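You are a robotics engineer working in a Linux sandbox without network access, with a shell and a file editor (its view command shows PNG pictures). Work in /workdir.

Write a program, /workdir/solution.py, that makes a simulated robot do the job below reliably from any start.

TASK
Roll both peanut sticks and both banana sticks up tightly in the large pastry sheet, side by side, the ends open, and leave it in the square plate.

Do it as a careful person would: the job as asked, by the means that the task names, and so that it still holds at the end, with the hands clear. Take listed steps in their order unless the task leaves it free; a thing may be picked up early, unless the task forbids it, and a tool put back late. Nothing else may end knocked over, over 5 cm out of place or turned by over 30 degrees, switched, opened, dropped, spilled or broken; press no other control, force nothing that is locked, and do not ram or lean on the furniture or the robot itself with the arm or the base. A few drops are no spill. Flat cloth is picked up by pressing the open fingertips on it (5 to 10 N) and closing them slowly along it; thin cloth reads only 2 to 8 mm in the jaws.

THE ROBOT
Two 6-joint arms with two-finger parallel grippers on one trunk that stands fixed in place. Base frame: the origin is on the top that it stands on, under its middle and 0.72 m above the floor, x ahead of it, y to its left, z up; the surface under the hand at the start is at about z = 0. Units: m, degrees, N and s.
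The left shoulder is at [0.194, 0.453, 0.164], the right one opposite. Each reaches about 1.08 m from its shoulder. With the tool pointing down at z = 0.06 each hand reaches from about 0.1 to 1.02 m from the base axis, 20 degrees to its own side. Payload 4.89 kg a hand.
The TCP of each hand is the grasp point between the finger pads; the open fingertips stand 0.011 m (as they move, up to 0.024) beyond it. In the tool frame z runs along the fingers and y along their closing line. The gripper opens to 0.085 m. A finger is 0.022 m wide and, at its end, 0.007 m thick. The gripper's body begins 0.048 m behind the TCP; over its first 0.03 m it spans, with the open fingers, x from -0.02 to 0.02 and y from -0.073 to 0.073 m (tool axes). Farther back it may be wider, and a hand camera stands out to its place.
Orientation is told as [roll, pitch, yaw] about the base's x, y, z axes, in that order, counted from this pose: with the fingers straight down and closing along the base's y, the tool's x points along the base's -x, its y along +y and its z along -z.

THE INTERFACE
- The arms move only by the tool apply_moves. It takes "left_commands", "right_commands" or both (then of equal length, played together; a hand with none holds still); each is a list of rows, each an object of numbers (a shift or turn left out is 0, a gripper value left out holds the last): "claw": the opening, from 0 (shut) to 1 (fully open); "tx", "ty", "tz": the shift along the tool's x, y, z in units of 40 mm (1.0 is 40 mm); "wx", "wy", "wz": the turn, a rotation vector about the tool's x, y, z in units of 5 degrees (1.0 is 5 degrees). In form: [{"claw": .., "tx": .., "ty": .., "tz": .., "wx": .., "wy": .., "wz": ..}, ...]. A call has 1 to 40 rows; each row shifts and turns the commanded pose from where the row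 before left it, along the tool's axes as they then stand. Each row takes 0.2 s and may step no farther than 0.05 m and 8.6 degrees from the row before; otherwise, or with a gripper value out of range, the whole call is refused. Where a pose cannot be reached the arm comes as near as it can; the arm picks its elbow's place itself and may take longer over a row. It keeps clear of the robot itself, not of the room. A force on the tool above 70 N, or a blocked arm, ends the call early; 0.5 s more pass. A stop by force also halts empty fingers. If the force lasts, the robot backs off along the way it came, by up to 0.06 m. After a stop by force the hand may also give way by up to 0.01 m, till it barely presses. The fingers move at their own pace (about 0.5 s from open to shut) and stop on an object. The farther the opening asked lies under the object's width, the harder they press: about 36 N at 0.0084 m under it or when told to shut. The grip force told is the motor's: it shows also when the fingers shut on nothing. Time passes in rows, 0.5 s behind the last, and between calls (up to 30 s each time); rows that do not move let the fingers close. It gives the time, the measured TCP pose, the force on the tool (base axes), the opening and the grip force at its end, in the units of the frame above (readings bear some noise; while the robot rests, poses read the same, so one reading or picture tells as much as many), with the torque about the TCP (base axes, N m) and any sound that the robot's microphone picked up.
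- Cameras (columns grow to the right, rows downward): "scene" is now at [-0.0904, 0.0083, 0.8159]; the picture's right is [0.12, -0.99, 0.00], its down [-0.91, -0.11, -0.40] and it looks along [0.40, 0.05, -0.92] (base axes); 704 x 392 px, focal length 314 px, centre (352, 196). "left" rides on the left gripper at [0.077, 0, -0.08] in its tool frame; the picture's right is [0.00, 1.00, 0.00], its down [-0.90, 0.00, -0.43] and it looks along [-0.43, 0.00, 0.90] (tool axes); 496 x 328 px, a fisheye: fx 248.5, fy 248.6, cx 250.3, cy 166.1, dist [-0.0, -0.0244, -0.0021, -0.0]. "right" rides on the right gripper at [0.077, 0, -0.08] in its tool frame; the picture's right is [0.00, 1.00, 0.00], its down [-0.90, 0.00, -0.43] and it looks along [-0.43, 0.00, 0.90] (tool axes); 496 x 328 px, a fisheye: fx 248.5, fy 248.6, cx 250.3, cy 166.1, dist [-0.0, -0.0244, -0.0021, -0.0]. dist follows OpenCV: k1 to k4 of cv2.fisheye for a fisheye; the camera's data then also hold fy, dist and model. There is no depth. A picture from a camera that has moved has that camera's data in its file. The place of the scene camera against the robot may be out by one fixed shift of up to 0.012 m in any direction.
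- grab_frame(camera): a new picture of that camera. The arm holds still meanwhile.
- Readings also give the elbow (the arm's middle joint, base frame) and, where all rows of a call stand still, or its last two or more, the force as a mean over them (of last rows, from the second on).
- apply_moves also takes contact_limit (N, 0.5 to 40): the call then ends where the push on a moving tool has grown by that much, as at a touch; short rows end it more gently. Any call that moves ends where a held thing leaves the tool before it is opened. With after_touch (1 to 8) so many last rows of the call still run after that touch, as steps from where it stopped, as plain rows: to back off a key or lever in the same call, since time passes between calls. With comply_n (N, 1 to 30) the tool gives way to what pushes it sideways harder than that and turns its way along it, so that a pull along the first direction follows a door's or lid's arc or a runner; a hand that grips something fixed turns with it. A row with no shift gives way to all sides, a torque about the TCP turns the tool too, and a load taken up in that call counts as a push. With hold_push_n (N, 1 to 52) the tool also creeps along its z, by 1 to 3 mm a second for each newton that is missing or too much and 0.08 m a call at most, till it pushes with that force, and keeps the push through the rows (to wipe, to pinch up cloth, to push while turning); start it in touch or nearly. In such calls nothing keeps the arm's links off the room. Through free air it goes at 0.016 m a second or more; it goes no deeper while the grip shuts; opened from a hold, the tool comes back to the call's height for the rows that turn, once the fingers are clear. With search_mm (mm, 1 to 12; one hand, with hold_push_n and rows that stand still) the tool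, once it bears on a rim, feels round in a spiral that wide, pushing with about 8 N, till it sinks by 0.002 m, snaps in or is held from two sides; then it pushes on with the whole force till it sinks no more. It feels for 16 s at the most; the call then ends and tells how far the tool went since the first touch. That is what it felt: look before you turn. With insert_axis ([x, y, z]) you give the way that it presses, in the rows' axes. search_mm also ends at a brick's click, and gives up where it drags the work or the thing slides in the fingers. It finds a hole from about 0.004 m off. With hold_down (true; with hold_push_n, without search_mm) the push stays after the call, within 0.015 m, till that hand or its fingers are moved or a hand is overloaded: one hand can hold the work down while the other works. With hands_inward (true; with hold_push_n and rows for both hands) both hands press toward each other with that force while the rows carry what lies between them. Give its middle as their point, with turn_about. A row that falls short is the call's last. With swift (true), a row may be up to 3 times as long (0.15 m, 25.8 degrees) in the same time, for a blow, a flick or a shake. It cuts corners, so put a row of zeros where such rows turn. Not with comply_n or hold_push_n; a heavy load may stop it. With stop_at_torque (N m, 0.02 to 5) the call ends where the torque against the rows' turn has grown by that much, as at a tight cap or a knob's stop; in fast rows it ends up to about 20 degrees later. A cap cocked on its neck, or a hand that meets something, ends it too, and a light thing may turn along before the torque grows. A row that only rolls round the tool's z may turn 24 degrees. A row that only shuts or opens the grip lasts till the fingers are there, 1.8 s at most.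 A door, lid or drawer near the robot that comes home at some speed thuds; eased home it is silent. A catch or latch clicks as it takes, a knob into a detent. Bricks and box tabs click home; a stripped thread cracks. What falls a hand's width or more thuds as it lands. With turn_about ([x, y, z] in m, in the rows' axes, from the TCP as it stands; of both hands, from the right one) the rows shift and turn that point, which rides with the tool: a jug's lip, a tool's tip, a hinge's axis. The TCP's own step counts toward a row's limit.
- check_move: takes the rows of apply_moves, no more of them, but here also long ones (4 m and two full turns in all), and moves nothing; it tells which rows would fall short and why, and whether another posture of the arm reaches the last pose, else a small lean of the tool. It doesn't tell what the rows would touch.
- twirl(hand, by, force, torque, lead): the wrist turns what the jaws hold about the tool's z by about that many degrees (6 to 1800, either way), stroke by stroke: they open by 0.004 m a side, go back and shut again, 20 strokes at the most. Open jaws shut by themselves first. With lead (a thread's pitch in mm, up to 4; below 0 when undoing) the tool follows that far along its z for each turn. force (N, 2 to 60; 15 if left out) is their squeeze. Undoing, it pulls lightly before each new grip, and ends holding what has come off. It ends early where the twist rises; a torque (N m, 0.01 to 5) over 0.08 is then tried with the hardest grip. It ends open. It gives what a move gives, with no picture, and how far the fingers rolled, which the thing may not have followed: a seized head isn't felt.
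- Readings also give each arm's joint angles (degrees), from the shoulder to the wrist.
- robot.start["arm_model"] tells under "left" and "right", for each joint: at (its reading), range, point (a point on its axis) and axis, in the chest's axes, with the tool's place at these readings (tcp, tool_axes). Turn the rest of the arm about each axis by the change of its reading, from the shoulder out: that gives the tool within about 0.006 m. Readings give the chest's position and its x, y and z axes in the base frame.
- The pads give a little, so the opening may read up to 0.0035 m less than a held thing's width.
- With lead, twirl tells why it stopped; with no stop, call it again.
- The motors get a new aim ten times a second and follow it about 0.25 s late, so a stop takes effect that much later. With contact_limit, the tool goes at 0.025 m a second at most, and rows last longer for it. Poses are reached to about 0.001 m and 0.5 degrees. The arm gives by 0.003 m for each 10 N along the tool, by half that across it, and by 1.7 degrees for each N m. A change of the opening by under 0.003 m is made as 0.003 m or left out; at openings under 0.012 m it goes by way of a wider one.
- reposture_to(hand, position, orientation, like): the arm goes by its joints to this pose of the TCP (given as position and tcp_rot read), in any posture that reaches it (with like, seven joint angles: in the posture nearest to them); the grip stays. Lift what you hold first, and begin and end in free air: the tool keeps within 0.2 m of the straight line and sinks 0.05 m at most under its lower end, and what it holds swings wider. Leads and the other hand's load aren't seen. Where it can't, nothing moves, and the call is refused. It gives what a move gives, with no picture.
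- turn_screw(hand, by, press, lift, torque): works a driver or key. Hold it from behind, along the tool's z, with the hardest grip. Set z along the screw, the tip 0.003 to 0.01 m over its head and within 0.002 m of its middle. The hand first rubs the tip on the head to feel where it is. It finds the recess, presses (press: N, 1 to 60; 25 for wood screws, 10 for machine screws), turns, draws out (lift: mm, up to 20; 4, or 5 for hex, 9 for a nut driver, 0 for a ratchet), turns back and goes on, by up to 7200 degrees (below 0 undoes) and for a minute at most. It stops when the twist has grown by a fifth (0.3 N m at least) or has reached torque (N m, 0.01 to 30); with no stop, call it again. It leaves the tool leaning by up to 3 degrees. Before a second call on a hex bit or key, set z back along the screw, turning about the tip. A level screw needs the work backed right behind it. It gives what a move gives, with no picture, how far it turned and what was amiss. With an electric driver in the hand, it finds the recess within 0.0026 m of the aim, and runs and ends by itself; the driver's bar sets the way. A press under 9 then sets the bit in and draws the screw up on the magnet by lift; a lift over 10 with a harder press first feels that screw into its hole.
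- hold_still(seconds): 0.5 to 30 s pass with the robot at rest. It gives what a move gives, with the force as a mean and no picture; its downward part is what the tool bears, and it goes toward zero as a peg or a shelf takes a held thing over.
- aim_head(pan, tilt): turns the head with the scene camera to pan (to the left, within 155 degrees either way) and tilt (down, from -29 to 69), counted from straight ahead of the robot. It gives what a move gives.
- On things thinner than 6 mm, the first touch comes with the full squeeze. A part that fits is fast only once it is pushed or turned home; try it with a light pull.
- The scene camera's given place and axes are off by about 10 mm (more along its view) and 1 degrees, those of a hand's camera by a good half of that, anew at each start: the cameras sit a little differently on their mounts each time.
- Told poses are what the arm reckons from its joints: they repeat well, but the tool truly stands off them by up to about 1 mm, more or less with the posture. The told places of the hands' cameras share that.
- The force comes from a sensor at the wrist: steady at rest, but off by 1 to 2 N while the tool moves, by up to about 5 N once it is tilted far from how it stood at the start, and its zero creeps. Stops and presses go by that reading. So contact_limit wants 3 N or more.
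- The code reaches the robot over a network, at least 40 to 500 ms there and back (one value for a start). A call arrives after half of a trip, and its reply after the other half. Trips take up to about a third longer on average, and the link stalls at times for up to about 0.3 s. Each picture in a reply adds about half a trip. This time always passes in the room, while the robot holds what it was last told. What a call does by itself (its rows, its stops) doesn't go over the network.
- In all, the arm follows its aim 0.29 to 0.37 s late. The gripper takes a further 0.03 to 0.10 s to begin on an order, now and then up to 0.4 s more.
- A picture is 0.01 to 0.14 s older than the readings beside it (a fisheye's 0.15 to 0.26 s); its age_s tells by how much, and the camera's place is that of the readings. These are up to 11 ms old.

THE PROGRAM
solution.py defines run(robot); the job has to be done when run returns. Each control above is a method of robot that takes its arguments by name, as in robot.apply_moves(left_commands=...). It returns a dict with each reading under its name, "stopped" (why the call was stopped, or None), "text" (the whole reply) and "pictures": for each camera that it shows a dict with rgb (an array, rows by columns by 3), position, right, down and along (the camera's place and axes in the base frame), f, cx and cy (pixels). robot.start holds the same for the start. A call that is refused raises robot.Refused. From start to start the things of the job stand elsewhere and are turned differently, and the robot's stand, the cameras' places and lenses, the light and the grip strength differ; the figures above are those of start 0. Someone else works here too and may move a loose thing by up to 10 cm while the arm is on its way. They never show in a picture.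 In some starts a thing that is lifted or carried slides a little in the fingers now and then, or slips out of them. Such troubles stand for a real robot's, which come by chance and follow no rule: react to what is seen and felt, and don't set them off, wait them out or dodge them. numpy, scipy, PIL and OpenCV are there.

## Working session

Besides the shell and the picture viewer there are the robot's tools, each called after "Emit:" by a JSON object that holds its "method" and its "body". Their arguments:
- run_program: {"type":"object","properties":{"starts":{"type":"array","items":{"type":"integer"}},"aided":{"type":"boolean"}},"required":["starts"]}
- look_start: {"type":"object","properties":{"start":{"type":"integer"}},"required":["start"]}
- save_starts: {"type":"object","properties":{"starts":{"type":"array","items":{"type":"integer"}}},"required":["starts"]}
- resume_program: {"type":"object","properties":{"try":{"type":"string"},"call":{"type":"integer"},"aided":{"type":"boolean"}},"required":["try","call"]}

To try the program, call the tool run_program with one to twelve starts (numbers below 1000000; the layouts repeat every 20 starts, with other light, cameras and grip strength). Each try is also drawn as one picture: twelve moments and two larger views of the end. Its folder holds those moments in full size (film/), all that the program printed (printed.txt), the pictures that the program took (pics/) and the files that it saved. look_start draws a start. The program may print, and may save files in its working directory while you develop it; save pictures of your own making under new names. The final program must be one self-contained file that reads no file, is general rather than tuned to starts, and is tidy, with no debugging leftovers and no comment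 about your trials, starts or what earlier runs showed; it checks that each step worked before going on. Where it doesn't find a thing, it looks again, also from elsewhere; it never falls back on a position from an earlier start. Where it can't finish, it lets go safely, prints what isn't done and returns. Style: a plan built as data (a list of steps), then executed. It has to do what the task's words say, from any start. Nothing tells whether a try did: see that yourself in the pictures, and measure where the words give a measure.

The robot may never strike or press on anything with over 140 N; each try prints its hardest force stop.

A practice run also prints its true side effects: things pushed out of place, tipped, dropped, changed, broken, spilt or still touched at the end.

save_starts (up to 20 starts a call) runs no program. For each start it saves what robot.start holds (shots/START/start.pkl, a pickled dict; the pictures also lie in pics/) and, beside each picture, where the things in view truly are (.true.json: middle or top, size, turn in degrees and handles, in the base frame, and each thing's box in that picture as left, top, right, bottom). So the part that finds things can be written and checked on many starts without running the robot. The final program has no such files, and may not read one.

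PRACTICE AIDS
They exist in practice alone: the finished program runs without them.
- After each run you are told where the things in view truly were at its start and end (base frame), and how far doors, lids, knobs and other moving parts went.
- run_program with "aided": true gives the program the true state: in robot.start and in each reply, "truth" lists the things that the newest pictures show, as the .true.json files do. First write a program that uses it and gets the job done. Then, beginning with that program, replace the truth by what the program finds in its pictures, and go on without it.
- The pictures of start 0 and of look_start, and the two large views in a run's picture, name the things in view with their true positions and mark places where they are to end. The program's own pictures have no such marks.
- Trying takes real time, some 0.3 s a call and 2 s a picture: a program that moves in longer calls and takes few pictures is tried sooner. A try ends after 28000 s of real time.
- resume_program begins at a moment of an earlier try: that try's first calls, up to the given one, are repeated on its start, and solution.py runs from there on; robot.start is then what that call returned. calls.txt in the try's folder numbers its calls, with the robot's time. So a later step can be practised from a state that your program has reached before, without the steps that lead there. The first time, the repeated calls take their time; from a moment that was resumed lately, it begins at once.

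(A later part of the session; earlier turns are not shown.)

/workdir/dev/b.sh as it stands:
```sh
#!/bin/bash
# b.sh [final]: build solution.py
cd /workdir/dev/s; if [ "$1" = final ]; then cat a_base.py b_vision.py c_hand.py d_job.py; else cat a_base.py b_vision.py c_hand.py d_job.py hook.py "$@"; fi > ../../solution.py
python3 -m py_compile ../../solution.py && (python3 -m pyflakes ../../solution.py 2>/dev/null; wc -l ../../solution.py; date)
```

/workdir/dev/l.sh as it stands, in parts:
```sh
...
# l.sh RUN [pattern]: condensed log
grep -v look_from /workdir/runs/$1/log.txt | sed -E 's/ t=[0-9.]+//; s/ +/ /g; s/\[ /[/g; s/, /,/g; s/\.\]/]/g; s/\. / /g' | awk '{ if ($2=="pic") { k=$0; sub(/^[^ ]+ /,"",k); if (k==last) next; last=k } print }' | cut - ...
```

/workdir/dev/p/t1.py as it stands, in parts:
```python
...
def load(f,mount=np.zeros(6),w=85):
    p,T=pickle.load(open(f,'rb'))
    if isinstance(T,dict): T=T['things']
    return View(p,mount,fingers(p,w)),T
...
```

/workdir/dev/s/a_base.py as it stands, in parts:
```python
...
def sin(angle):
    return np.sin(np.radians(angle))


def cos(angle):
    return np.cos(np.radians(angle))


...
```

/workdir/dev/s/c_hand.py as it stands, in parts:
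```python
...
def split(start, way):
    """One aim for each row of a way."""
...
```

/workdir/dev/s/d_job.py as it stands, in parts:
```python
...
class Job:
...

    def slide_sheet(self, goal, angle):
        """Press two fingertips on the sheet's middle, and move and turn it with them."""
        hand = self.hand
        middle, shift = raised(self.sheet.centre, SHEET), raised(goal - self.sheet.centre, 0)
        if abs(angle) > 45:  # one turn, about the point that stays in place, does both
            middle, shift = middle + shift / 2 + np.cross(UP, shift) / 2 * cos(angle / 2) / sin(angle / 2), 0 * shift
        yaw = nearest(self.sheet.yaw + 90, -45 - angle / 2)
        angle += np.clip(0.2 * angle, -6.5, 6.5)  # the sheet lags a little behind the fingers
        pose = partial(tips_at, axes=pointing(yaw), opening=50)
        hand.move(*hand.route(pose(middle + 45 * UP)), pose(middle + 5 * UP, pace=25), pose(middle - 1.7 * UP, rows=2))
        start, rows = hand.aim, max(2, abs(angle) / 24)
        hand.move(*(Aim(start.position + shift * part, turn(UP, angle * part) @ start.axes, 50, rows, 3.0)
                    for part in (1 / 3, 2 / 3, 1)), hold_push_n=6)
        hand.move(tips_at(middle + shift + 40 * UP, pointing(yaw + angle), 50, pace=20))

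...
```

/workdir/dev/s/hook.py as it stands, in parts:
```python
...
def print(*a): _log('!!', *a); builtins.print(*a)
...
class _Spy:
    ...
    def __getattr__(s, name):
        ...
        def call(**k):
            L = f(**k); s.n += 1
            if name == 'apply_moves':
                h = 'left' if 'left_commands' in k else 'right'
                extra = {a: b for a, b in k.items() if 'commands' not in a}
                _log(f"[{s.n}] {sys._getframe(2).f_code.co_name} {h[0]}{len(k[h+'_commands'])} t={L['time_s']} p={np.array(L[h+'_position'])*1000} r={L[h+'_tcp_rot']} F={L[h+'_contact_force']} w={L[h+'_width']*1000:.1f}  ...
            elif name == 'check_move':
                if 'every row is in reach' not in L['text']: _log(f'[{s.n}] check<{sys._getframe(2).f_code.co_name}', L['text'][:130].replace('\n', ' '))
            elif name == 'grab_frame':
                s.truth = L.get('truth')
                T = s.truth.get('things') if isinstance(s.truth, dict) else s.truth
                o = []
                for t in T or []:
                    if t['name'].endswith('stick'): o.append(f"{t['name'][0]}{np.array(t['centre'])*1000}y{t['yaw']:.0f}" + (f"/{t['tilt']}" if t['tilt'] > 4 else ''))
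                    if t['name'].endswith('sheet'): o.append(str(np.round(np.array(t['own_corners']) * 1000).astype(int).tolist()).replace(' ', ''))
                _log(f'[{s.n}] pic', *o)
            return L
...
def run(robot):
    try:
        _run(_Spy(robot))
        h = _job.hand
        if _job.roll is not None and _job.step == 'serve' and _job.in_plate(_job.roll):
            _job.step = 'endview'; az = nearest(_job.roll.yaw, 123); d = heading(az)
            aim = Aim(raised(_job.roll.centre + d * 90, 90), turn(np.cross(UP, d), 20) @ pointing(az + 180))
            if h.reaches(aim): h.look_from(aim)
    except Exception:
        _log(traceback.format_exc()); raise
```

Emit:
{"method": "run_program", "body": {"starts": [200,204,207,111,128,215,213,214], "aided": true}}

```text
start 200: the program crashed; ended at 206 s after 145 calls; force stops 0; side effects: none; picture: runs/044_start200/film.png
truly, at the start (base frame, m): plate top [0.43, -0.151, 0.004], turned 90.0 degrees; large pastry sheet middle [0.181, 0.062, 0.008], its own corners [[0.075, 0.112, 0.008], [0.091, -0.012, 0.008], [0.287, 0.012, 0.008], [0.272, 0.136, 0.008]], 100% lying open; peanut stick middle [0.193, 0.344, 0.012], turned 0.0 degrees; peanut stick middle [0.193, 0.303, 0.012], turned 0.0 degrees; banana stick middle [0.193, 0.262, 0.012], turned 0.0 degrees; banana stick middle [0.193, 0.221, 0.012], turned 0.0 degrees; wide bowl middle [0.412, 0.073, 0.041], turned 90.0 degrees; pastry wrapper middle [0.433, 0.06, 0.011], its own corners [[0.46, 0.041, 0.022], [0.446, 0.085, 0.009], [0.405, 0.077, 0.008], [0.416, 0.039, 0.01]], 100% lying open; pastry wrapper middle [0.43, 0.066, 0.009], its own corners [[0.464, 0.048, 0.023], [0.443, 0.091, 0.008], [0.398, 0.084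, 0.006], [0.412, 0.042, 0.008]], 100% lying open; pastry wrapper middle [0.448, 0.088, 0.01], its own corners [[0.467, 0.068, 0.02], [0.458, 0.111, 0.027], [0.431, 0.107, 0.004], [0.431, 0.062, 0.004]], 93% lying open; pastry wrapper middle [0.425, 0.049, 0.008], its own corners [[0.449, 0.033, 0.019], [0.451, 0.071, 0.006], [0.395, 0.065, 0.005], [0.404, 0.028, 0.01]], 100% lying open; pastry wrapper middle [0.419, 0.066, 0.01], its own corners [[0.455, 0.062, 0.014], [0.427, 0.097, 0.006], [0.385, 0.071, 0.006], [0.407, 0.034, 0.01]], 100% lying open; pastry wrapper middle [0.434, 0.073, 0.008], its own corners [[0.467, 0.057, 0.022], [0.449, 0.096, 0.011], [0.402, 0.088, 0.006], [0.414, 0.049, 0.008]], 100% lying open; pastry wrapper middle [0.416, 0.053, 0.009], its own corners [[0.444, 0.036, 0.015], [0.437, 0.075, 0.008], [0.389, 0.069, 0.005], [0.393, 0.031, 0.01]], 100% lying open; pastry wrapper middle [0.412, 0.064, 0.01], its own corners [[0.441, 0.054, 0.012], [0.425, 0.09, 0.008], [0.386, 0.077, 0.006], [0.403, 0.034, 0.01]], 100% lying open; pastry wrapper middle [0.431, 0.077, 0.007], its own corners [[0.466, 0.066, 0.02], [0.445, 0.106, 0.012], [0.395, 0.085, 0.005], [0.413, 0.05, 0.008]], 100% lying open
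truly, at the end (base frame, m): plate top [0.429, -0.151, 0.004], turned 90.0 degrees; large pastry sheet middle [0.425, -0.151, 0.025], its own corners [[0.451, -0.211, 0.034], [0.369, -0.121, 0.033], [0.402, -0.088, 0.016], [0.484, -0.182, 0.017]], 25% lying open; peanut stick middle [0.418, -0.136, 0.013], turned -46.0 degrees; peanut stick middle [0.406, -0.147, 0.013], turned -46.0 degrees; square plate middle [0.429, -0.151, 0.018], turned 90.0 degrees; peanut roll middle [0.464, -0.115, 0.009], turned 123.0 degrees; peanut roll middle [0.471, -0.104, 0.009], turned 123.0 degrees; peanut roll middle [0.48, -0.097, 0.009], turned 123.0 degrees; peanut roll middle [0.488, -0.091, 0.011], turned 126.0 degrees; pastry wrapper middle [0.425, 0.049, 0.008], its own corners [[0.449, 0.033, 0.019], [0.451, 0.071, 0.006], [0.395, 0.065, 0.005], [0.404, 0.028, 0.01]], 100% lying open; wide bowl middle [0.412, 0.073, 0.041], turned 90.0 degrees; pastry wrapper middle [0.412, 0.064, 0.01], its own corners [[0.441, 0.054, 0.012], [0.425, 0.09, 0.008], [0.386, 0.077, 0.006], [0.403, 0.034, 0.01]], 100% lying open; pastry wrapper middle [0.433, 0.06, 0.011], its own corners [[0.46, 0.041, 0.022], [0.446, 0.085, 0.009], [0.405, 0.077, 0.008], [0.416, 0.039, 0.01]], 100% lying open; pastry wrapper middle [0.419, 0.066, 0.01], its own corners [[0.455, 0.062, 0.014], [0.427, 0.097, 0.006], [0.385, 0.071, 0.006], [0.407, 0.034, 0.01]], 100% lying open; pastry wrapper middle [0.43, 0.066, 0.009], its own corners [[0.464, 0.048, 0.023], [0.443, 0.091, 0.008], [0.398, 0.084, 0.006], [0.412, 0.042, 0.008]], 100% lying open; pastry wrapper middle [0.434, 0.073, 0.008], its own corners [[0.467, 0.057, 0.022], [0.449, 0.096, 0.011], [0.402, 0.088, 0.006], [0.414, 0.049, 0.008]], 100% lying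 open
The roll lies in the plate.
Traceback (most recent call last):
  File "solution.py", line 1184, in run
    r.move(r.aim._replace(axes=pointing(-110)))
    ~~~~~~^^^^^^^^^^^^^^^^^^^^^^^^^^^^^^^^^^^^^
  File "solution.py", line 524, in move
    raise Failed('a pose was out of reach')
<run_path>.Failed: a pose was out of reach

start 204: the program crashed; ended at 233 s after 158 calls; force stops 0; side effects: none; picture: runs/044_start204/film.png
truly, at the start (base frame, m): plate top [0.43, -0.151, 0.004], turned 90.0 degrees; large pastry sheet middle [0.199, 0.058, 0.008], its own corners [[0.101, 0.122, 0.008], [0.099, -0.003, 0.008], [0.297, -0.006, 0.008], [0.299, 0.119, 0.008]], 100% lying open; peanut stick middle [0.187, 0.328, 0.012], turned 0.0 degrees; peanut stick middle [0.186, 0.287, 0.012], turned 0.0 degrees; banana stick middle [0.186, 0.246, 0.012], turned 0.0 degrees; banana stick middle [0.186, 0.205, 0.012], turned 0.0 degrees; wide bowl middle [0.412, 0.073, 0.041], turned 90.0 degrees; pastry wrapper middle [0.412, 0.064, 0.01], its own corners [[0.441, 0.054, 0.012], [0.425, 0.09, 0.008], [0.386, 0.077, 0.006], [0.403, 0.034, 0.01]], 100% lying open; pastry wrapper middle [0.419, 0.066, 0.01], its own corners [[0.455, 0.062, 0.014], [0.427, 0.097, 0.006], [0.385, 0.071, 0.006], [0.407, 0.034, 0.01]], 100% lying open; pastry wrapper middle [0.412, 0.068, 0.009], its own corners [[0.437, 0.051, 0.011], [0.434, 0.094, 0.006], [0.389, 0.082, 0.006], [0.387, 0.043, 0.006]], 100% lying open; pastry wrapper middle [0.416, 0.053, 0.009], its own corners [[0.444, 0.036, 0.015], [0.437, 0.075, 0.008], [0.389, 0.069, 0.005], [0.393, 0.031, 0.01]], 100% lying open; pastry wrapper middle [0.433, 0.06, 0.011], its own corners [[0.46, 0.041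, 0.022], [0.446, 0.085, 0.009], [0.405, 0.077, 0.008], [0.416, 0.039, 0.01]], 100% lying open; pastry wrapper middle [0.43, 0.066, 0.009], its own corners [[0.464, 0.048, 0.023], [0.443, 0.091, 0.008], [0.398, 0.084, 0.006], [0.412, 0.042, 0.008]], 100% lying open; pastry wrapper middle [0.425, 0.049, 0.008], its own corners [[0.449, 0.033, 0.019], [0.451, 0.071, 0.006], [0.395, 0.065, 0.005], [0.404, 0.028, 0.01]], 100% lying open; pastry wrapper middle [0.434, 0.073, 0.008], its own corners [[0.467, 0.057, 0.022], [0.449, 0.096, 0.011], [0.402, 0.088, 0.006], [0.414, 0.049, 0.008]], 100% lying open; pastry wrapper middle [0.431, 0.077, 0.007], its own corners [[0.466, 0.066, 0.02], [0.445, 0.106, 0.012], [0.395, 0.085, 0.005], [0.413, 0.05, 0.008]], 100% lying open
truly, at the end (base frame, m): plate top [0.429, -0.151, 0.004], turned 90.0 degrees; large pastry sheet middle [0.425, -0.152, 0.025], its own corners [[0.449, -0.21, 0.033], [0.369, -0.12, 0.034], [0.401, -0.092, 0.019], [0.483, -0.183, 0.019]], 26% lying open; peanut stick middle [0.429, -0.148, 0.013], turned -46.0 degrees; peanut stick middle [0.416, -0.158, 0.013], turned -46.0 degrees; square plate middle [0.429, -0.151, 0.018], turned 90.0 degrees; peanut roll middle [0.464, -0.115, 0.009], turned 123.0 degrees; peanut roll middle [0.471, -0.104, 0.009], turned 123.0 degrees; peanut roll middle [0.48, -0.097, 0.009], turned 123.0 degrees; peanut roll middle [0.488, -0.091, 0.011], turned 126.0 degrees; pastry wrapper middle [0.416, 0.053, 0.009], its own corners [[0.444, 0.036, 0.015], [0.437, 0.075, 0.008], [0.389, 0.069, 0.005], [0.393, 0.031, 0.01]], 100% lying open; pastry wrapper middle [0.425, 0.049, 0.008], its own corners [[0.449, 0.033, 0.019], [0.451, 0.071, 0.006], [0.395, 0.065, 0.005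], [0.404, 0.028, 0.01]], 100% lying open; wide bowl middle [0.412, 0.073, 0.041], turned 90.0 degrees; pastry wrapper middle [0.412, 0.064, 0.01], its own corners [[0.441, 0.054, 0.012], [0.425, 0.09, 0.008], [0.386, 0.077, 0.006], [0.403, 0.034, 0.01]], 100% lying open; pastry wrapper middle [0.433, 0.06, 0.011], its own corners [[0.46, 0.041, 0.022], [0.446, 0.085, 0.009], [0.405, 0.077, 0.008], [0.416, 0.039, 0.01]], 100% lying open; pastry wrapper middle [0.419, 0.066, 0.01], its own corners [[0.455, 0.062, 0.014], [0.427, 0.097, 0.006], [0.385, 0.071, 0.006], [0.407, 0.034, 0.01]], 100% lying open; pastry wrapper middle [0.43, 0.066, 0.009], its own corners [[0.464, 0.048, 0.023], [0.443, 0.091, 0.008], [0.398, 0.084, 0.006], [0.412, 0.042, 0.008]], 100% lying open
The roll lies in the plate.
Traceback (most recent call last):
  File "solution.py", line 1184, in run
    r.move(r.aim._replace(axes=pointing(-110)))
    ~~~~~~^^^^^^^^^^^^^^^^^^^^^^^^^^^^^^^^^^^^^
  File "solution.py", line 524, in move
    raise Failed('a pose was out of reach')
<run_path>.Failed: a pose was out of reach

start 207: the program crashed; ended at 226 s after 156 calls; force stops 0; side effects: none; picture: runs/044_start207/film.png
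truly, at the start (base frame, m): plate top [0.43, -0.151, 0.004], turned 90.0 degrees; large pastry sheet middle [0.184, 0.05, 0.008], its own corners [[0.091, 0.122, 0.008], [0.079, -0.003, 0.008], [0.276, -0.022, 0.008], [0.288, 0.102, 0.008]], 100% lying open; peanut stick middle [0.183, 0.342, 0.012], turned 1.0 degrees; peanut stick middle [0.184, 0.301, 0.012], turned 1.0 degrees; banana stick middle [0.185, 0.26, 0.012], turned 1.0 degrees; banana stick middle [0.186, 0.219, 0.012], turned 1.0 degrees; wide bowl middle [0.412, 0.073, 0.041], turned 90.0 degrees; pastry wrapper middle [0.448, 0.088, 0.01], its own corners [[0.467, 0.068, 0.02], [0.458, 0.111, 0.027], [0.431, 0.107, 0.004], [0.431, 0.062, 0.004]], 93% lying open; pastry wrapper middle [0.433, 0.06, 0.011], its own corners [[0.46, 0.041, 0.022], [0.446, 0.085, 0.009], [0.405, 0.077, 0.008], [0.416, 0.039, 0.01]], 100% lying open; pastry wrapper middle [0.434, 0.073, 0.008], its own corners [[0.467, 0.057, 0.022], [0.449, 0.096, 0.011], [0.402, 0.088, 0.006], [0.414, 0.049, 0.008]], 100% lying open; pastry wrapper middle [0.43, 0.066, 0.009], its own corners [[0.464, 0.048, 0.023], [0.443, 0.091, 0.008], [0.398, 0.084, 0.006], [0.412, 0.042, 0.008]], 100% lying open; pastry wrapper middle [0.419, 0.066, 0.01], its own corners [[0.455, 0.062, 0.014], [0.427, 0.097, 0.006], [0.385, 0.071, 0.006], [0.407, 0.034, 0.01]], 100% lying open; pastry wrapper middle [0.431, 0.077, 0.007], its own corners [[0.466, 0.066, 0.02], [0.445, 0.106, 0.012], [0.395, 0.085, 0.005], [0.413, 0.05, 0.008]], 100% lying open; pastry wrapper middle [0.412, 0.064, 0.01], its own corners [[0.441, 0.054, 0.012], [0.425, 0.09, 0.008], [0.386, 0.077, 0.006], [0.403, 0.034, 0.01]], 100% lying open; pastry wrapper middle [0.425, 0.049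, 0.008], its own corners [[0.449, 0.033, 0.019], [0.451, 0.071, 0.006], [0.395, 0.065, 0.005], [0.404, 0.028, 0.01]], 100% lying open; pastry wrapper middle [0.412, 0.068, 0.009], its own corners [[0.437, 0.051, 0.011], [0.434, 0.094, 0.006], [0.389, 0.082, 0.006], [0.387, 0.043, 0.006]], 100% lying open
truly, at the end (base frame, m): plate top [0.43, -0.151, 0.004], turned 90.0 degrees; large pastry sheet middle [0.424, -0.149, 0.023], its own corners [[0.44, -0.201, 0.034], [0.379, -0.099, 0.038], [0.399, -0.089, 0.029], [0.478, -0.181, 0.022]], 26% lying open; peanut stick middle [0.425, -0.144, 0.013], turned -46.0 degrees; peanut stick middle [0.412, -0.154, 0.013], turned -46.0 degrees; banana stick middle [0.412, -0.155, 0.029], turned -47.0 degrees; square plate middle [0.43, -0.151, 0.018], turned 90.0 degrees; peanut roll middle [0.464, -0.115, 0.009], turned 123.0 degrees; peanut roll middle [0.471, -0.104, 0.009], turned 123.0 degrees; peanut roll middle [0.48, -0.097, 0.009], turned 123.0 degrees; peanut roll middle [0.488, -0.091, 0.011], turned 126.0 degrees; wide bowl middle [0.412, 0.073, 0.041], turned 90.0 degrees; pastry wrapper middle [0.412, 0.064, 0.01], its own corners [[0.441, 0.054, 0.012], [0.425, 0.09, 0.008], [0.386, 0.077, 0.006], [0.403, 0.034, 0.01]], 100% lying open; pastry wrapper middle [0.419, 0.066, 0.01], its own corners [[0.455, 0.062, 0.014], [0.427, 0.097, 0.006], [0.385, 0.071, 0.006], [0.407, 0.034, 0.01]], 100% lying open; pastry wrapper middle [0.433, 0.06, 0.011], its own corners [[0.46, 0.041, 0.022], [0.446, 0.085, 0.009], [0.405, 0.077, 0.008], [0.416, 0.039, 0.01]], 100% lying open; pastry wrapper middle [0.43, 0.066, 0.009], its own corners [[0.464, 0.048, 0.023], [0.443, 0.091, 0.008], [0.398, 0.084, 0.006], [0.412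, 0.042, 0.008]], 100% lying open; pastry wrapper middle [0.434, 0.073, 0.008], its own corners [[0.467, 0.057, 0.022], [0.449, 0.096, 0.011], [0.402, 0.088, 0.006], [0.414, 0.049, 0.008]], 100% lying open
The roll lies in the plate.
Traceback (most recent call last):
  File "solution.py", line 1184, in run
    r.move(r.aim._replace(axes=pointing(-110)))
    ~~~~~~^^^^^^^^^^^^^^^^^^^^^^^^^^^^^^^^^^^^^
  File "solution.py", line 524, in move
    raise Failed('a pose was out of reach')
<run_path>.Failed: a pose was out of reach

start 111: the program crashed; ended at 208 s after 150 calls; force stops 0; side effects: none; picture: runs/044_start111/film.png
truly, at the start (base frame, m): plate top [0.48, -0.151, 0.004], turned 90.0 degrees; large pastry sheet middle [0.243, 0.052, 0.008], its own corners [[0.146, 0.118, 0.008], [0.142, -0.007, 0.008], [0.34, -0.014, 0.008], [0.344, 0.111, 0.008]], 100% lying open; peanut stick middle [0.243, 0.344, 0.012], turned 0.0 degrees; peanut stick middle [0.243, 0.303, 0.012], turned 0.0 degrees; banana stick middle [0.243, 0.262, 0.012], turned 0.0 degrees; banana stick middle [0.243, 0.221, 0.012], turned 0.0 degrees; wide bowl middle [0.462, 0.073, 0.041], turned 90.0 degrees; pastry wrapper middle [0.462, 0.064, 0.01], its own corners [[0.491, 0.054, 0.012], [0.475, 0.09, 0.008], [0.436, 0.077, 0.006], [0.453, 0.034, 0.01]], 100% lying open; pastry wrapper middle [0.462, 0.068, 0.009], its own corners [[0.487, 0.051, 0.011], [0.484, 0.094, 0.006], [0.439, 0.082, 0.006], [0.437, 0.043, 0.006]], 100% lying open; pastry wrapper middle [0.466, 0.053, 0.009], its own corners [[0.494, 0.036, 0.015], [0.487, 0.075, 0.008], [0.439, 0.069, 0.005], [0.443, 0.031, 0.01]], 100% lying open; pastry wrapper middle [0.469, 0.066, 0.01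], its own corners [[0.505, 0.062, 0.014], [0.477, 0.097, 0.006], [0.435, 0.071, 0.006], [0.457, 0.034, 0.01]], 100% lying open; pastry wrapper middle [0.483, 0.06, 0.011], its own corners [[0.51, 0.041, 0.022], [0.496, 0.085, 0.009], [0.455, 0.077, 0.008], [0.466, 0.039, 0.01]], 100% lying open; pastry wrapper middle [0.475, 0.049, 0.008], its own corners [[0.499, 0.033, 0.019], [0.501, 0.071, 0.006], [0.445, 0.065, 0.005], [0.454, 0.028, 0.01]], 100% lying open; pastry wrapper middle [0.48, 0.066, 0.009], its own corners [[0.514, 0.048, 0.023], [0.493, 0.091, 0.008], [0.448, 0.084, 0.006], [0.462, 0.042, 0.008]], 100% lying open; pastry wrapper middle [0.484, 0.073, 0.008], its own corners [[0.517, 0.057, 0.022], [0.499, 0.096, 0.011], [0.452, 0.088, 0.006], [0.464, 0.049, 0.008]], 100% lying open; pastry wrapper middle [0.481, 0.077, 0.007], its own corners [[0.516, 0.066, 0.02], [0.495, 0.106, 0.012], [0.445, 0.085, 0.005], [0.463, 0.05, 0.008]], 100% lying open
truly, at the end (base frame, m): plate top [0.479, -0.151, 0.004], turned 90.0 degrees; large pastry sheet middle [0.474, -0.154, 0.025], its own corners [[0.499, -0.212, 0.033], [0.418, -0.123, 0.033], [0.449, -0.094, 0.02], [0.532, -0.186, 0.021]], 24% lying open; peanut stick middle [0.48, -0.15, 0.013], turned -47.0 degrees; peanut stick middle [0.466, -0.16, 0.013], turned -47.0 degrees; square plate middle [0.479, -0.151, 0.018], turned 90.0 degrees; peanut roll middle [0.514, -0.115, 0.009], turned 123.0 degrees; peanut roll middle [0.521, -0.104, 0.009], turned 123.0 degrees; peanut roll middle [0.53, -0.097, 0.009], turned 123.0 degrees; peanut roll middle [0.538, -0.091, 0.011], turned 126.0 degrees; wide bowl middle [0.462, 0.073, 0.041], turned 90.0 degrees; pastry wrapper middle [0.462, 0.064,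 0.01], its own corners [[0.491, 0.054, 0.012], [0.475, 0.09, 0.008], [0.436, 0.077, 0.006], [0.453, 0.034, 0.01]], 100% lying open; pastry wrapper middle [0.483, 0.06, 0.011], its own corners [[0.51, 0.041, 0.022], [0.496, 0.085, 0.009], [0.455, 0.077, 0.008], [0.466, 0.039, 0.01]], 100% lying open; pastry wrapper middle [0.469, 0.066, 0.01], its own corners [[0.505, 0.062, 0.014], [0.477, 0.097, 0.006], [0.435, 0.071, 0.006], [0.457, 0.034, 0.01]], 100% lying open; pastry wrapper middle [0.48, 0.066, 0.009], its own corners [[0.514, 0.048, 0.023], [0.493, 0.091, 0.008], [0.448, 0.084, 0.006], [0.462, 0.042, 0.008]], 100% lying open; pastry wrapper middle [0.484, 0.073, 0.008], its own corners [[0.517, 0.057, 0.022], [0.499, 0.096, 0.011], [0.452, 0.088, 0.006], [0.464, 0.049, 0.008]], 100% lying open; pastry wrapper middle [0.481, 0.077, 0.007], its own corners [[0.516, 0.066, 0.02], [0.495, 0.106, 0.012], [0.445, 0.085, 0.005], [0.463, 0.05, 0.008]], 100% lying open
The roll lies in the plate.
Traceback (most recent call last):
  File "solution.py", line 1184, in run
    r.move(r.aim._replace(axes=pointing(-110)))
    ~~~~~~^^^^^^^^^^^^^^^^^^^^^^^^^^^^^^^^^^^^^
  File "solution.py", line 524, in move
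    raise Failed('a pose was out of reach')
<run_path>.Failed: a pose was out of reach

start 128: the program crashed; ended at 207 s after 144 calls; force stops 0; side effects: none; picture: runs/044_start128/film.png
truly, at the start (base frame, m): plate top [0.48, -0.151, 0.004], turned 90.0 degrees; large pastry sheet middle [0.246, 0.063, 0.008], its own corners [[0.151, 0.132, 0.008], [0.143, 0.007, 0.008], [0.341, -0.005, 0.008], [0.348, 0.12, 0.008]], 100% lying open; peanut stick middle [0.243, 0.344, 0.012], turned 0.0 degrees; peanut stick middle [0.243, 0.303, 0.012], turned 0.0 degrees; banana stick middle [0.243, 0.262, 0.012], turned 0.0 degrees; banana stick middle [0.243, 0.221, 0.012], turned 0.0 degrees; wide bowl middle [0.462, 0.073, 0.041], turned 90.0 degrees; pastry wrapper middle [0.483, 0.06, 0.011], its own corners [[0.51, 0.041, 0.022], [0.496, 0.085, 0.009], [0.455, 0.077, 0.008], [0.466, 0.039, 0.01]], 100% lying open; pastry wrapper middle [0.466, 0.053, 0.009], its own corners [[0.494, 0.036, 0.015], [0.487, 0.075, 0.008], [0.439, 0.069, 0.005], [0.443, 0.031, 0.01]], 100% lying open; pastry wrapper middle [0.462, 0.064, 0.01], its own corners [[0.491, 0.054, 0.012], [0.475, 0.09, 0.008], [0.436, 0.077, 0.006], [0.453, 0.034, 0.01]], 100% lying open; pastry wrapper middle [0.475, 0.049, 0.008], its own corners [[0.499, 0.033, 0.019], [0.501, 0.071, 0.006], [0.445, 0.065, 0.005], [0.454, 0.028, 0.01]], 100% lying open; pastry wrapper middle [0.469, 0.066, 0.01], its own corners [[0.505, 0.062, 0.014], [0.477, 0.097, 0.006], [0.435, 0.071, 0.006], [0.457, 0.034, 0.01]], 100% lying open; pastry wrapper middle [0.464, 0.044, 0.006], its own corners [[0.485, 0.035, 0.007], [0.466, 0.072, 0.004], [0.442, 0.052, 0.004], [0.461, 0.019, 0.019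]], 100% lying open; pastry wrapper middle [0.48, 0.066, 0.009], its own corners [[0.514, 0.048, 0.023], [0.493, 0.091, 0.008], [0.448, 0.084, 0.006], [0.462, 0.042, 0.008]], 100% lying open; pastry wrapper middle [0.462, 0.068, 0.009], its own corners [[0.487, 0.051, 0.011], [0.484, 0.094, 0.006], [0.439, 0.082, 0.006], [0.437, 0.043, 0.006]], 100% lying open; pastry wrapper middle [0.484, 0.073, 0.008], its own corners [[0.517, 0.057, 0.022], [0.499, 0.096, 0.011], [0.452, 0.088, 0.006], [0.464, 0.049, 0.008]], 100% lying open
truly, at the end (base frame, m): plate top [0.479, -0.151, 0.004], turned 90.0 degrees; large pastry sheet middle [0.474, -0.155, 0.026], its own corners [[0.499, -0.21, 0.028], [0.416, -0.125, 0.033], [0.446, -0.094, 0.026], [0.533, -0.181, 0.026]], 25% lying open; peanut stick middle [0.479, -0.149, 0.013], turned -44.0 degrees; peanut stick middle [0.468, -0.161, 0.013], turned -44.0 degrees; square plate middle [0.479, -0.151, 0.018], turned 90.0 degrees; peanut roll middle [0.514, -0.115, 0.009], turned 123.0 degrees; peanut roll middle [0.521, -0.104, 0.009], turned 123.0 degrees; peanut roll middle [0.53, -0.097, 0.009], turned 123.0 degrees; peanut roll middle [0.538, -0.091, 0.011], turned 126.0 degrees; wide bowl middle [0.462, 0.073, 0.041], turned 90.0 degrees; pastry wrapper middle [0.462, 0.064, 0.01], its own corners [[0.491, 0.054, 0.012], [0.475, 0.09, 0.008], [0.436, 0.077, 0.006], [0.453, 0.034, 0.01]], 100% lying open; pastry wrapper middle [0.469, 0.066, 0.01], its own corners [[0.505, 0.062, 0.014], [0.477, 0.097, 0.006], [0.435, 0.071, 0.006], [0.457, 0.034, 0.01]], 100% lying open; pastry wrapper middle [0.483, 0.06, 0.011], its own corners [[0.51, 0.041, 0.022], [0.496, 0.085, 0.009], [0.455, 0.077, 0.008], [0.466, 0.039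, 0.01]], 100% lying open; pastry wrapper middle [0.48, 0.066, 0.009], its own corners [[0.514, 0.048, 0.023], [0.493, 0.091, 0.008], [0.448, 0.084, 0.006], [0.462, 0.042, 0.008]], 100% lying open; pastry wrapper middle [0.484, 0.073, 0.008], its own corners [[0.517, 0.057, 0.022], [0.499, 0.096, 0.011], [0.452, 0.088, 0.006], [0.464, 0.049, 0.008]], 100% lying open; pastry wrapper middle [0.481, 0.077, 0.007], its own corners [[0.516, 0.066, 0.02], [0.495, 0.106, 0.012], [0.445, 0.085, 0.005], [0.463, 0.05, 0.008]], 100% lying open
The roll lies in the plate.
Traceback (most recent call last):
  File "solution.py", line 1184, in run
    r.move(r.aim._replace(axes=pointing(-110)))
    ~~~~~~^^^^^^^^^^^^^^^^^^^^^^^^^^^^^^^^^^^^^
  File "solution.py", line 524, in move
    raise Failed('a pose was out of reach')
<run_path>.Failed: a pose was out of reach

start 215: the program crashed; ended at 218 s after 144 calls; force stops 0; side effects: none; picture: runs/044_start215/film.png
truly, at the start (base frame, m): plate top [0.48, -0.201, 0.004], turned 90.0 degrees; large pastry sheet middle [0.235, -0.013, 0.008], its own corners [[0.158, 0.075, 0.008], [0.122, -0.045, 0.008], [0.312, -0.102, 0.008], [0.348, 0.018, 0.008]], 100% lying open; peanut stick middle [0.243, 0.294, 0.012], turned 0.0 degrees; peanut stick middle [0.243, 0.253, 0.012], turned 0.0 degrees; banana stick middle [0.243, 0.212, 0.012], turned 0.0 degrees; banana stick middle [0.243, 0.171, 0.012], turned 0.0 degrees; wide bowl middle [0.462, 0.023, 0.041], turned 90.0 degrees; pastry wrapper middle [0.462, 0.014, 0.01], its own corners [[0.491, 0.004, 0.012], [0.475, 0.04, 0.008], [0.436, 0.027, 0.006], [0.453, -0.016, 0.01]], 100% lying open; pastry wrapper middle [0.469, 0.016, 0.01], its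 own corners [[0.505, 0.012, 0.014], [0.477, 0.047, 0.006], [0.435, 0.021, 0.006], [0.457, -0.016, 0.01]], 100% lying open; pastry wrapper middle [0.498, 0.038, 0.01], its own corners [[0.517, 0.018, 0.02], [0.508, 0.061, 0.027], [0.481, 0.057, 0.004], [0.481, 0.012, 0.004]], 93% lying open; pastry wrapper middle [0.483, 0.01, 0.011], its own corners [[0.51, -0.009, 0.022], [0.496, 0.035, 0.009], [0.455, 0.027, 0.008], [0.466, -0.011, 0.01]], 100% lying open; pastry wrapper middle [0.462, 0.018, 0.009], its own corners [[0.487, 0.001, 0.011], [0.484, 0.044, 0.006], [0.439, 0.032, 0.006], [0.437, -0.007, 0.006]], 100% lying open; pastry wrapper middle [0.48, 0.016, 0.009], its own corners [[0.514, -0.002, 0.023], [0.493, 0.041, 0.008], [0.448, 0.034, 0.006], [0.462, -0.008, 0.008]], 100% lying open; pastry wrapper middle [0.484, 0.023, 0.008], its own corners [[0.517, 0.007, 0.022], [0.499, 0.046, 0.011], [0.452, 0.038, 0.006], [0.464, -0.001, 0.008]], 100% lying open; pastry wrapper middle [0.481, 0.027, 0.007], its own corners [[0.516, 0.016, 0.02], [0.495, 0.056, 0.012], [0.445, 0.035, 0.005], [0.463, 0.0, 0.008]], 100% lying open; pastry wrapper middle [0.466, 0.003, 0.009], its own corners [[0.494, -0.014, 0.015], [0.487, 0.025, 0.008], [0.439, 0.019, 0.005], [0.443, -0.019, 0.01]], 100% lying open
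truly, at the end (base frame, m): plate top [0.479, -0.201, 0.004], turned 90.0 degrees; large pastry sheet middle [0.474, -0.202, 0.025], its own corners [[0.501, -0.261, 0.033], [0.418, -0.173, 0.033], [0.449, -0.142, 0.017], [0.533, -0.234, 0.018]], 24% lying open; peanut stick middle [0.485, -0.205, 0.013], turned -46.0 degrees; peanut stick middle [0.472, -0.215, 0.013], turned -46.0 degrees; square plate middle [0.48, -0.201, 0.018], turned 90.0 degrees; peanut roll middle [0.514, -0.165, 0.009], turned 123.0 degrees; peanut roll middle [0.521, -0.154, 0.009], turned 123.0 degrees; peanut roll middle [0.53, -0.147, 0.009], turned 123.0 degrees; peanut roll middle [0.538, -0.141, 0.011], turned 126.0 degrees; pastry wrapper middle [0.475, -0.001, 0.008], its own corners [[0.499, -0.017, 0.019], [0.501, 0.021, 0.006], [0.445, 0.015, 0.005], [0.454, -0.022, 0.01]], 100% lying open; wide bowl middle [0.462, 0.023, 0.041], turned 90.0 degrees; pastry wrapper middle [0.462, 0.014, 0.01], its own corners [[0.491, 0.004, 0.012], [0.475, 0.04, 0.008], [0.436, 0.027, 0.006], [0.453, -0.016, 0.01]], 100% lying open; pastry wrapper middle [0.469, 0.016, 0.01], its own corners [[0.505, 0.012, 0.014], [0.477, 0.047, 0.006], [0.435, 0.021, 0.006], [0.457, -0.016, 0.01]], 100% lying open; pastry wrapper middle [0.483, 0.01, 0.011], its own corners [[0.51, -0.009, 0.022], [0.496, 0.035, 0.009], [0.455, 0.027, 0.008], [0.466, -0.011, 0.01]], 100% lying open; pastry wrapper middle [0.48, 0.016, 0.009], its own corners [[0.514, -0.002, 0.023], [0.493, 0.041, 0.008], [0.448, 0.034, 0.006], [0.462, -0.008, 0.008]], 100% lying open; pastry wrapper middle [0.484, 0.023, 0.008], its own corners [[0.517, 0.007, 0.022], [0.499, 0.046, 0.011], [0.452, 0.038, 0.006], [0.464, -0.001, 0.008]],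 100% lying open
The roll lies in the plate.
Traceback (most recent call last):
  File "solution.py", line 1184, in run
    r.move(r.aim._replace(axes=pointing(-110)))
    ~~~~~~^^^^^^^^^^^^^^^^^^^^^^^^^^^^^^^^^^^^^
  File "solution.py", line 524, in move
    raise Failed('a pose was out of reach')
<run_path>.Failed: a pose was out of reach

start 213: the program crashed; ended at 231 s after 143 calls; force stops 0; side effects: none; picture: runs/044_start213/film.png
truly, at the start (base frame, m): plate top [0.43, -0.251, 0.004], turned 90.0 degrees; large pastry sheet middle [0.221, -0.03, 0.008], its own corners [[0.122, 0.032, 0.008], [0.122, -0.092, 0.008], [0.32, -0.092, 0.008], [0.32, 0.032, 0.008]], 100% lying open; peanut stick middle [0.193, 0.244, 0.012], turned 0.0 degrees; peanut stick middle [0.193, 0.203, 0.012], turned 0.0 degrees; banana stick middle [0.193, 0.162, 0.012], turned 0.0 degrees; banana stick middle [0.193, 0.121, 0.012], turned 0.0 degrees; peanut roll middle [0.569, -0.019, 0.009], turned 106.0 degrees; wide bowl middle [0.412, -0.027, 0.041], turned 90.0 degrees; container lid middle [0.586, -0.013, 0.003], turned 88.0 degrees; peanut roll middle [0.488, -0.191, 0.011], turned 126.0 degrees; peanut roll middle [0.48, -0.197, 0.009], turned 123.0 degrees; pastry wrapper middle [0.433, -0.04, 0.011], its own corners [[0.46, -0.059, 0.022], [0.446, -0.015, 0.009], [0.405, -0.023, 0.008], [0.416, -0.061, 0.01]], 100% lying open; pastry wrapper middle [0.448, -0.012, 0.01], its own corners [[0.467, -0.032, 0.02], [0.458, 0.011, 0.027], [0.431, 0.007, 0.004], [0.431, -0.038, 0.004]], 93% lying open; peanut roll middle [0.471, -0.204, 0.009], turned 123.0 degrees; pastry wrapper middle [0.43, -0.034, 0.009], its own corners [[0.464,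 -0.052, 0.023], [0.443, -0.009, 0.008], [0.398, -0.016, 0.006], [0.412, -0.058, 0.008]], 100% lying open; pastry wrapper middle [0.434, -0.027, 0.008], its own corners [[0.467, -0.043, 0.022], [0.449, -0.004, 0.011], [0.402, -0.012, 0.006], [0.414, -0.051, 0.008]], 100% lying open
truly, at the end (base frame, m): plate top [0.43, -0.251, 0.004], turned 90.0 degrees; large pastry sheet middle [0.425, -0.249, 0.023], its own corners [[0.444, -0.303, 0.035], [0.378, -0.203, 0.038], [0.397, -0.191, 0.024], [0.481, -0.28, 0.025]], 26% lying open; peanut stick middle [0.428, -0.245, 0.013], turned -46.0 degrees; peanut stick middle [0.416, -0.257, 0.013], turned -46.0 degrees; square plate middle [0.43, -0.251, 0.018], turned 90.0 degrees; peanut roll middle [0.464, -0.215, 0.009], turned 123.0 degrees; peanut roll middle [0.471, -0.204, 0.009], turned 123.0 degrees; peanut roll middle [0.48, -0.197, 0.009], turned 123.0 degrees; peanut roll middle [0.488, -0.191, 0.011], turned 126.0 degrees; pastry wrapper middle [0.416, -0.047, 0.009], its own corners [[0.444, -0.064, 0.015], [0.437, -0.025, 0.008], [0.389, -0.031, 0.005], [0.393, -0.069, 0.01]], 100% lying open; pastry wrapper middle [0.425, -0.051, 0.008], its own corners [[0.449, -0.067, 0.019], [0.451, -0.029, 0.006], [0.395, -0.035, 0.005], [0.404, -0.072, 0.01]], 100% lying open; wide bowl middle [0.412, -0.027, 0.041], turned 90.0 degrees; pastry wrapper middle [0.412, -0.036, 0.01], its own corners [[0.441, -0.046, 0.012], [0.425, -0.01, 0.008], [0.386, -0.023, 0.006], [0.403, -0.066, 0.01]], 100% lying open; pastry wrapper middle [0.419, -0.034, 0.01], its own corners [[0.455, -0.038, 0.014], [0.427, -0.003, 0.006], [0.385, -0.029, 0.006], [0.407, -0.066, 0.01]], 100% lying open; pastry wrapper middle [0.433, -0.04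, 0.011], its own corners [[0.46, -0.059, 0.022], [0.446, -0.015, 0.009], [0.405, -0.023, 0.008], [0.416, -0.061, 0.01]], 100% lying open; pastry wrapper middle [0.43, -0.034, 0.009], its own corners [[0.464, -0.052, 0.023], [0.443, -0.009, 0.008], [0.398, -0.016, 0.006], [0.412, -0.058, 0.008]], 100% lying open
The roll lies in the plate.
Traceback (most recent call last):
  File "solution.py", line 1184, in run
    r.move(r.aim._replace(axes=pointing(-110)))
    ~~~~~~^^^^^^^^^^^^^^^^^^^^^^^^^^^^^^^^^^^^^
  File "solution.py", line 524, in move
    raise Failed('a pose was out of reach')
<run_path>.Failed: a pose was out of reach

start 214: the program crashed; ended at 227 s after 149 calls; force stops 0; side effects: none; picture: runs/044_start214/film.png
truly, at the start (base frame, m): plate top [0.43, -0.251, 0.004], turned 90.0 degrees; large pastry sheet middle [0.203, -0.035, 0.008], its own corners [[0.104, 0.028, 0.008], [0.103, -0.097, 0.008], [0.301, -0.098, 0.008], [0.302, 0.027, 0.008]], 100% lying open; peanut stick middle [0.193, 0.244, 0.012], turned 0.0 degrees; peanut stick middle [0.193, 0.203, 0.012], turned 0.0 degrees; banana stick middle [0.193, 0.162, 0.012], turned 0.0 degrees; banana stick middle [0.193, 0.121, 0.012], turned 0.0 degrees; peanut roll middle [0.569, -0.019, 0.009], turned 106.0 degrees; container lid middle [0.586, -0.013, 0.003], turned 88.0 degrees; wide bowl middle [0.412, -0.027, 0.041], turned 90.0 degrees; pastry wrapper middle [0.448, -0.012, 0.01], its own corners [[0.467, -0.032, 0.02], [0.458, 0.011, 0.027], [0.431, 0.007, 0.004], [0.431, -0.038, 0.004]], 93% lying open; pastry wrapper middle [0.433, -0.04, 0.011], its own corners [[0.46, -0.059, 0.022], [0.446, -0.015, 0.009], [0.405, -0.023, 0.008], [0.416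, -0.061, 0.01]], 100% lying open; pastry wrapper middle [0.434, -0.027, 0.008], its own corners [[0.467, -0.043, 0.022], [0.449, -0.004, 0.011], [0.402, -0.012, 0.006], [0.414, -0.051, 0.008]], 100% lying open; pastry wrapper middle [0.43, -0.034, 0.009], its own corners [[0.464, -0.052, 0.023], [0.443, -0.009, 0.008], [0.398, -0.016, 0.006], [0.412, -0.058, 0.008]], 100% lying open; pastry wrapper middle [0.425, -0.051, 0.008], its own corners [[0.449, -0.067, 0.019], [0.451, -0.029, 0.006], [0.395, -0.035, 0.005], [0.404, -0.072, 0.01]], 100% lying open; pastry wrapper middle [0.431, -0.023, 0.007], its own corners [[0.466, -0.034, 0.02], [0.445, 0.006, 0.012], [0.395, -0.015, 0.005], [0.413, -0.05, 0.008]], 100% lying open; peanut roll middle [0.488, -0.191, 0.011], turned 126.0 degrees
truly, at the end (base frame, m): plate top [0.43, -0.251, 0.004], turned 90.0 degrees; large pastry sheet middle [0.425, -0.253, 0.026], its own corners [[0.45, -0.311, 0.031], [0.368, -0.222, 0.032], [0.399, -0.194, 0.019], [0.483, -0.285, 0.024]], 24% lying open; peanut stick middle [0.428, -0.247, 0.013], turned -46.0 degrees; peanut stick middle [0.416, -0.258, 0.013], turned -46.0 degrees; square plate middle [0.43, -0.251, 0.018], turned 90.0 degrees; peanut roll middle [0.464, -0.215, 0.009], turned 123.0 degrees; peanut roll middle [0.471, -0.204, 0.009], turned 123.0 degrees; peanut roll middle [0.48, -0.197, 0.009], turned 123.0 degrees; peanut roll middle [0.488, -0.191, 0.011], turned 126.0 degrees; wide bowl middle [0.412, -0.027, 0.041], turned 90.0 degrees; pastry wrapper middle [0.412, -0.036, 0.01], its own corners [[0.441, -0.046, 0.012], [0.425, -0.01, 0.008], [0.386, -0.023, 0.006], [0.403, -0.066, 0.01]], 100% lying open; pastry wrapper middle [0.433, -0.04, 0.011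], its own corners [[0.46, -0.059, 0.022], [0.446, -0.015, 0.009], [0.405, -0.023, 0.008], [0.416, -0.061, 0.01]], 100% lying open; pastry wrapper middle [0.419, -0.034, 0.01], its own corners [[0.455, -0.038, 0.014], [0.427, -0.003, 0.006], [0.385, -0.029, 0.006], [0.407, -0.066, 0.01]], 100% lying open; pastry wrapper middle [0.43, -0.034, 0.009], its own corners [[0.464, -0.052, 0.023], [0.443, -0.009, 0.008], [0.398, -0.016, 0.006], [0.412, -0.058, 0.008]], 100% lying open; pastry wrapper middle [0.434, -0.027, 0.008], its own corners [[0.467, -0.043, 0.022], [0.449, -0.004, 0.011], [0.402, -0.012, 0.006], [0.414, -0.051, 0.008]], 100% lying open; pastry wrapper middle [0.431, -0.023, 0.007], its own corners [[0.466, -0.034, 0.02], [0.445, 0.006, 0.012], [0.395, -0.015, 0.005], [0.413, -0.05, 0.008]], 100% lying open
Could not wind the outer flap round them: the outer flap does not lie round the roll.
The roll lies in the plate.
Traceback (most recent call last):
  File "solution.py", line 1184, in run
    r.move(r.aim._replace(axes=pointing(-110)))
    ~~~~~~^^^^^^^^^^^^^^^^^^^^^^^^^^^^^^^^^^^^^
  File "solution.py", line 524, in move
    raise Failed('a pose was out of reach')
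<run_path>.Failed: a pose was out of reach
```

```bash
cd /workdir; python3 - <<'E'
p='/workdir/dev/s/hook.py'; s=open(p).read()
a=s.index("        if robot.start.get('truth'):"); b=s.index("    except Exception:")
s=s[:a]+s[b:]
open(p,'w').write(s)
E
dev/b.sh
cat > dev/sum.py <<'E'
# sum.py RUN...: per run, the state of the roll at each look after the outer flap, from the truth
import sys, re, glob, pickle, numpy as np
np.set_printoptions(suppress=True, precision=0, linewidth=200)
for d in sys.argv[1:]:
    L = open(d + '/log.txt').read().split('\n')
    slides = sum('slide_sheet' in l for l in L) // 3
    print('##', d, 'slides', slides, 'regrips', sum(' squeeze ' in l for l in L), [l for l in L if l.startswith('!!') or 'stopped' in l])
    fs = sorted(glob.glob(d + '/v*.pkl'))
    fs = [f for f in fs if 'outer' in f][-1:] + [f for f in fs if 'serve' in f]
    for f in fs:
        T = pickle.load(open(f, 'rb'))[3]
        if not T: continue
        T = T.get('things') if isinstance(T, dict) else T
        S = [t for t in T if t['name'].endswith('stick')]; sh = [t for t in T if t['name'].endswith('sheet')]
        if not sh or not S: continue
        C = np.array(sh[0]['own_corners']) * 1000; m = np.array(sh[0]['centre']) * 1000
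        y = np.radians(S[0]['yaw']); u = np.array([np.cos(y), np.sin(y), 0]); u *= np.sign(u[0]); v = np.array([-u[1], u[0], 0])
        P = np.array([t['centre'] for t in S]) * 1000; o = P.mean(0); o = o + u * ((C.mean(0) - o) @ u)
        if len(S) == 4: loc = lambda p: np.round([(p - o) @ u, (p - o) @ v, p[2] - o[2]]).astype(int).tolist()
        else: loc = lambda p: np.round([(p - o) @ u, (p - o) @ v, p[2]]).astype(int).tolist()
        print('  ', f.split('/')[-1][:9], 'sticks', str([loc(p) for p in P]).replace(' ', ''), 'corners', str([loc(p)[1:] for p in C]).replace(' ', ''))
E
python3 dev/sum.py runs/044_*
```

```text
1182 ../../solution.py
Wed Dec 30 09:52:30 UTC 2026
## runs/044_start111 slides 5 regrips 4 ['!! The roll lies in the plate.']
   v120_wind sticks [[1,8,-8],[-1,-8,-8],[1,8,8],[-1,-8,8]] corners [[-14,15],[-13,14],[32,0],[32,0]]
   v134_serv sticks [[2,9,-8],[-1,-8,-8],[2,8,8],[0,-8,8]] corners [[-18,12],[-18,12],[23,-1],[24,-1]]
   v140_serv sticks [[1,8,-8],[-1,-8,-8],[2,8,8],[-1,-8,8]] corners [[-20,11],[-17,12],[24,-2],[22,-1]]
   v145_serv sticks [[1,9,-8],[-1,-8,-8],[2,8,8],[-1,-8,8]] corners [[-20,12],[-18,12],[24,-1],[22,0]]
## runs/044_start128 slides 4 regrips 4 ['!! The roll lies in the plate.']
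   v114_wind sticks [[0,8,-8],[1,-9,-8],[1,9,8],[2,-8,8]] corners [[-20,12],[-15,13],[28,8],[30,5]]
   v128_serv sticks [[3,8,-8],[2,-8,-8],[4,8,8],[3,-8,8]] corners [[-20,8],[-18,12],[25,4],[24,3]]
   v134_serv sticks [[2,8,-8],[2,-8,-8],[3,8,8],[2,-8,8]] corners [[-21,7],[-17,11],[27,8],[25,8]]
   v139_serv sticks [[2,8,-8],[2,-8,-8],[3,8,8],[3,-9,8]] corners [[-22,7],[-18,12],[25,5],[23,5]]
## runs/044_start200 slides 3 regrips 6 ['!! The roll lies in the plate.']
   v113_wind sticks [[1,8,-8],[0,-8,-8],[1,8,8],[0,-8,8]] corners [[-14,15],[-15,15],[34,-1],[33,-4]]
   v127_serv sticks [[-14,8,-8],[-14,-9,-8],[0,9,8],[0,-8,8]] corners [[-20,13],[-15,13],[30,-4],[23,-4]]
   v135_serv sticks [[-16,8,-8],[-16,-8,-8],[0,8,8],[0,-8,8]] corners [[-21,12],[-16,13],[27,-7],[23,-6]]
   v140_serv sticks [[-16,8,-8],[-17,-8,-8],[0,8,8],[0,-8,8]] corners [[-20,13],[-16,12],[30,-5],[24,-4]]
## runs/044_start204 slides 5 regrips 8 ['!! The roll lies in the plate.']
   v126_wind sticks [[0,8,-8],[-2,-8,-8],[1,8,8],[-1,-8,8]] corners [[-16,14],[-12,15],[34,0],[32,0]]
   v140_serv sticks [[0,9,-8],[-2,-9,-8],[1,9,8],[-1,-9,8]] corners [[-18,12],[-18,13],[25,-1],[26,-2]]
   v148_serv sticks [[0,8,-8],[-2,-8,-8],[1,8,8],[-1,-8,8]] corners [[-21,12],[-15,13],[27,-1],[21,-3]]
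   v153_serv sticks [[0,8,-8],[-2,-8,-8],[2,8,8],[-1,-9,8]] corners [[-20,12],[-15,13],[27,-2],[23,-2]]
## runs/044_start207 slides 5 regrips 6 ['!! The roll lies in the plate.']
   v124_wind sticks [[2,8,-8],[1,-8,-8],[2,9,8],[2,-8,8]] corners [[-16,15],[-4,14],[31,5],[32,7]]
   v138_serv sticks [[4,8,-8],[2,-8,-8],[3,8,8],[3,-8,8]] corners [[-18,14],[4,18],[26,8],[22,0]]
   v146_serv sticks [[1,8,-8],[1,-8,-8],[3,8,8],[2,-8,8]] corners [[-18,12],[8,18],[23,6],[22,2]]
   v151_serv sticks [[2,8,-8],[0,-8,-8],[2,8,8],[1,-9,8]] corners [[-20,13],[6,17],[28,8],[21,1]]
## runs/044_start213 slides 4 regrips 6 ['!! The roll lies in the plate.']
   v111_wind sticks [[1,9,-8],[3,-8,-8],[2,8,8],[3,-8,8]] corners [[-17,15],[-4,15],[28,12],[27,10]]
   v125_serv sticks [[4,8,-8],[5,-8,-8],[5,8,8],[6,-9,8]] corners [[-18,14],[0,17],[20,4],[23,4]]
   v133_serv sticks [[2,8,-8],[3,-8,-8],[3,8,8],[4,-9,8]] corners [[-20,14],[1,16],[23,4],[20,4]]
   v138_serv sticks [[3,8,-8],[3,-8,-8],[4,8,8],[4,-8,8]] corners [[-20,14],[2,17],[24,3],[22,4]]
## runs/044_start214 slides 4 regrips 4 ['!! Could not wind the outer flap round them: the outer flap does not lie round the roll.', '!! The roll lies in the plate.']
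   v119_wind sticks [[-1,9,-8],[-1,-8,-8],[-2,8,8],[-2,-9,8]] corners [[-18,13],[-17,15],[31,1],[31,3]]
   v133_serv sticks [[-3,9,-8],[-3,-8,-8],[-2,8,8],[-2,-8,8]] corners [[-18,12],[-18,14],[26,-2],[24,1]]
   v139_serv sticks [[-2,8,-8],[-3,-8,-8],[-2,9,10],[-3,-8,8]] corners [[-20,10],[-16,12],[26,0],[20,2]]
   v144_serv sticks [[-2,8,-8],[-3,-8,-8],[-2,9,8],[-3,-8,8]] corners [[-21,10],[-18,11],[24,-2],[21,3]]
## runs/044_start215 slides 3 regrips 14 ['!! The roll lies in the plate.']
   v104_wind sticks [[1,8,-8],[-1,-8,-8],[0,8,8],[-2,-8,8]] corners [[-18,14],[-13,15],[33,-1],[30,1]]
   v118_serv sticks [[9,8,-8],[8,-8,-8],[-2,8,8],[-3,-8,8]] corners [[-19,12],[-19,13],[25,-4],[24,-3]]
   v134_serv sticks [[9,8,-8],[7,-8,-8],[-2,8,8],[-2,-8,8]] corners [[-18,12],[-18,12],[25,-6],[20,-3]]
   v139_serv sticks [[9,8,-8],[7,-8,-8],[-2,9,8],[-3,-8,8]] corners [[-19,12],[-18,12],[26,-4],[22,-3]]
```

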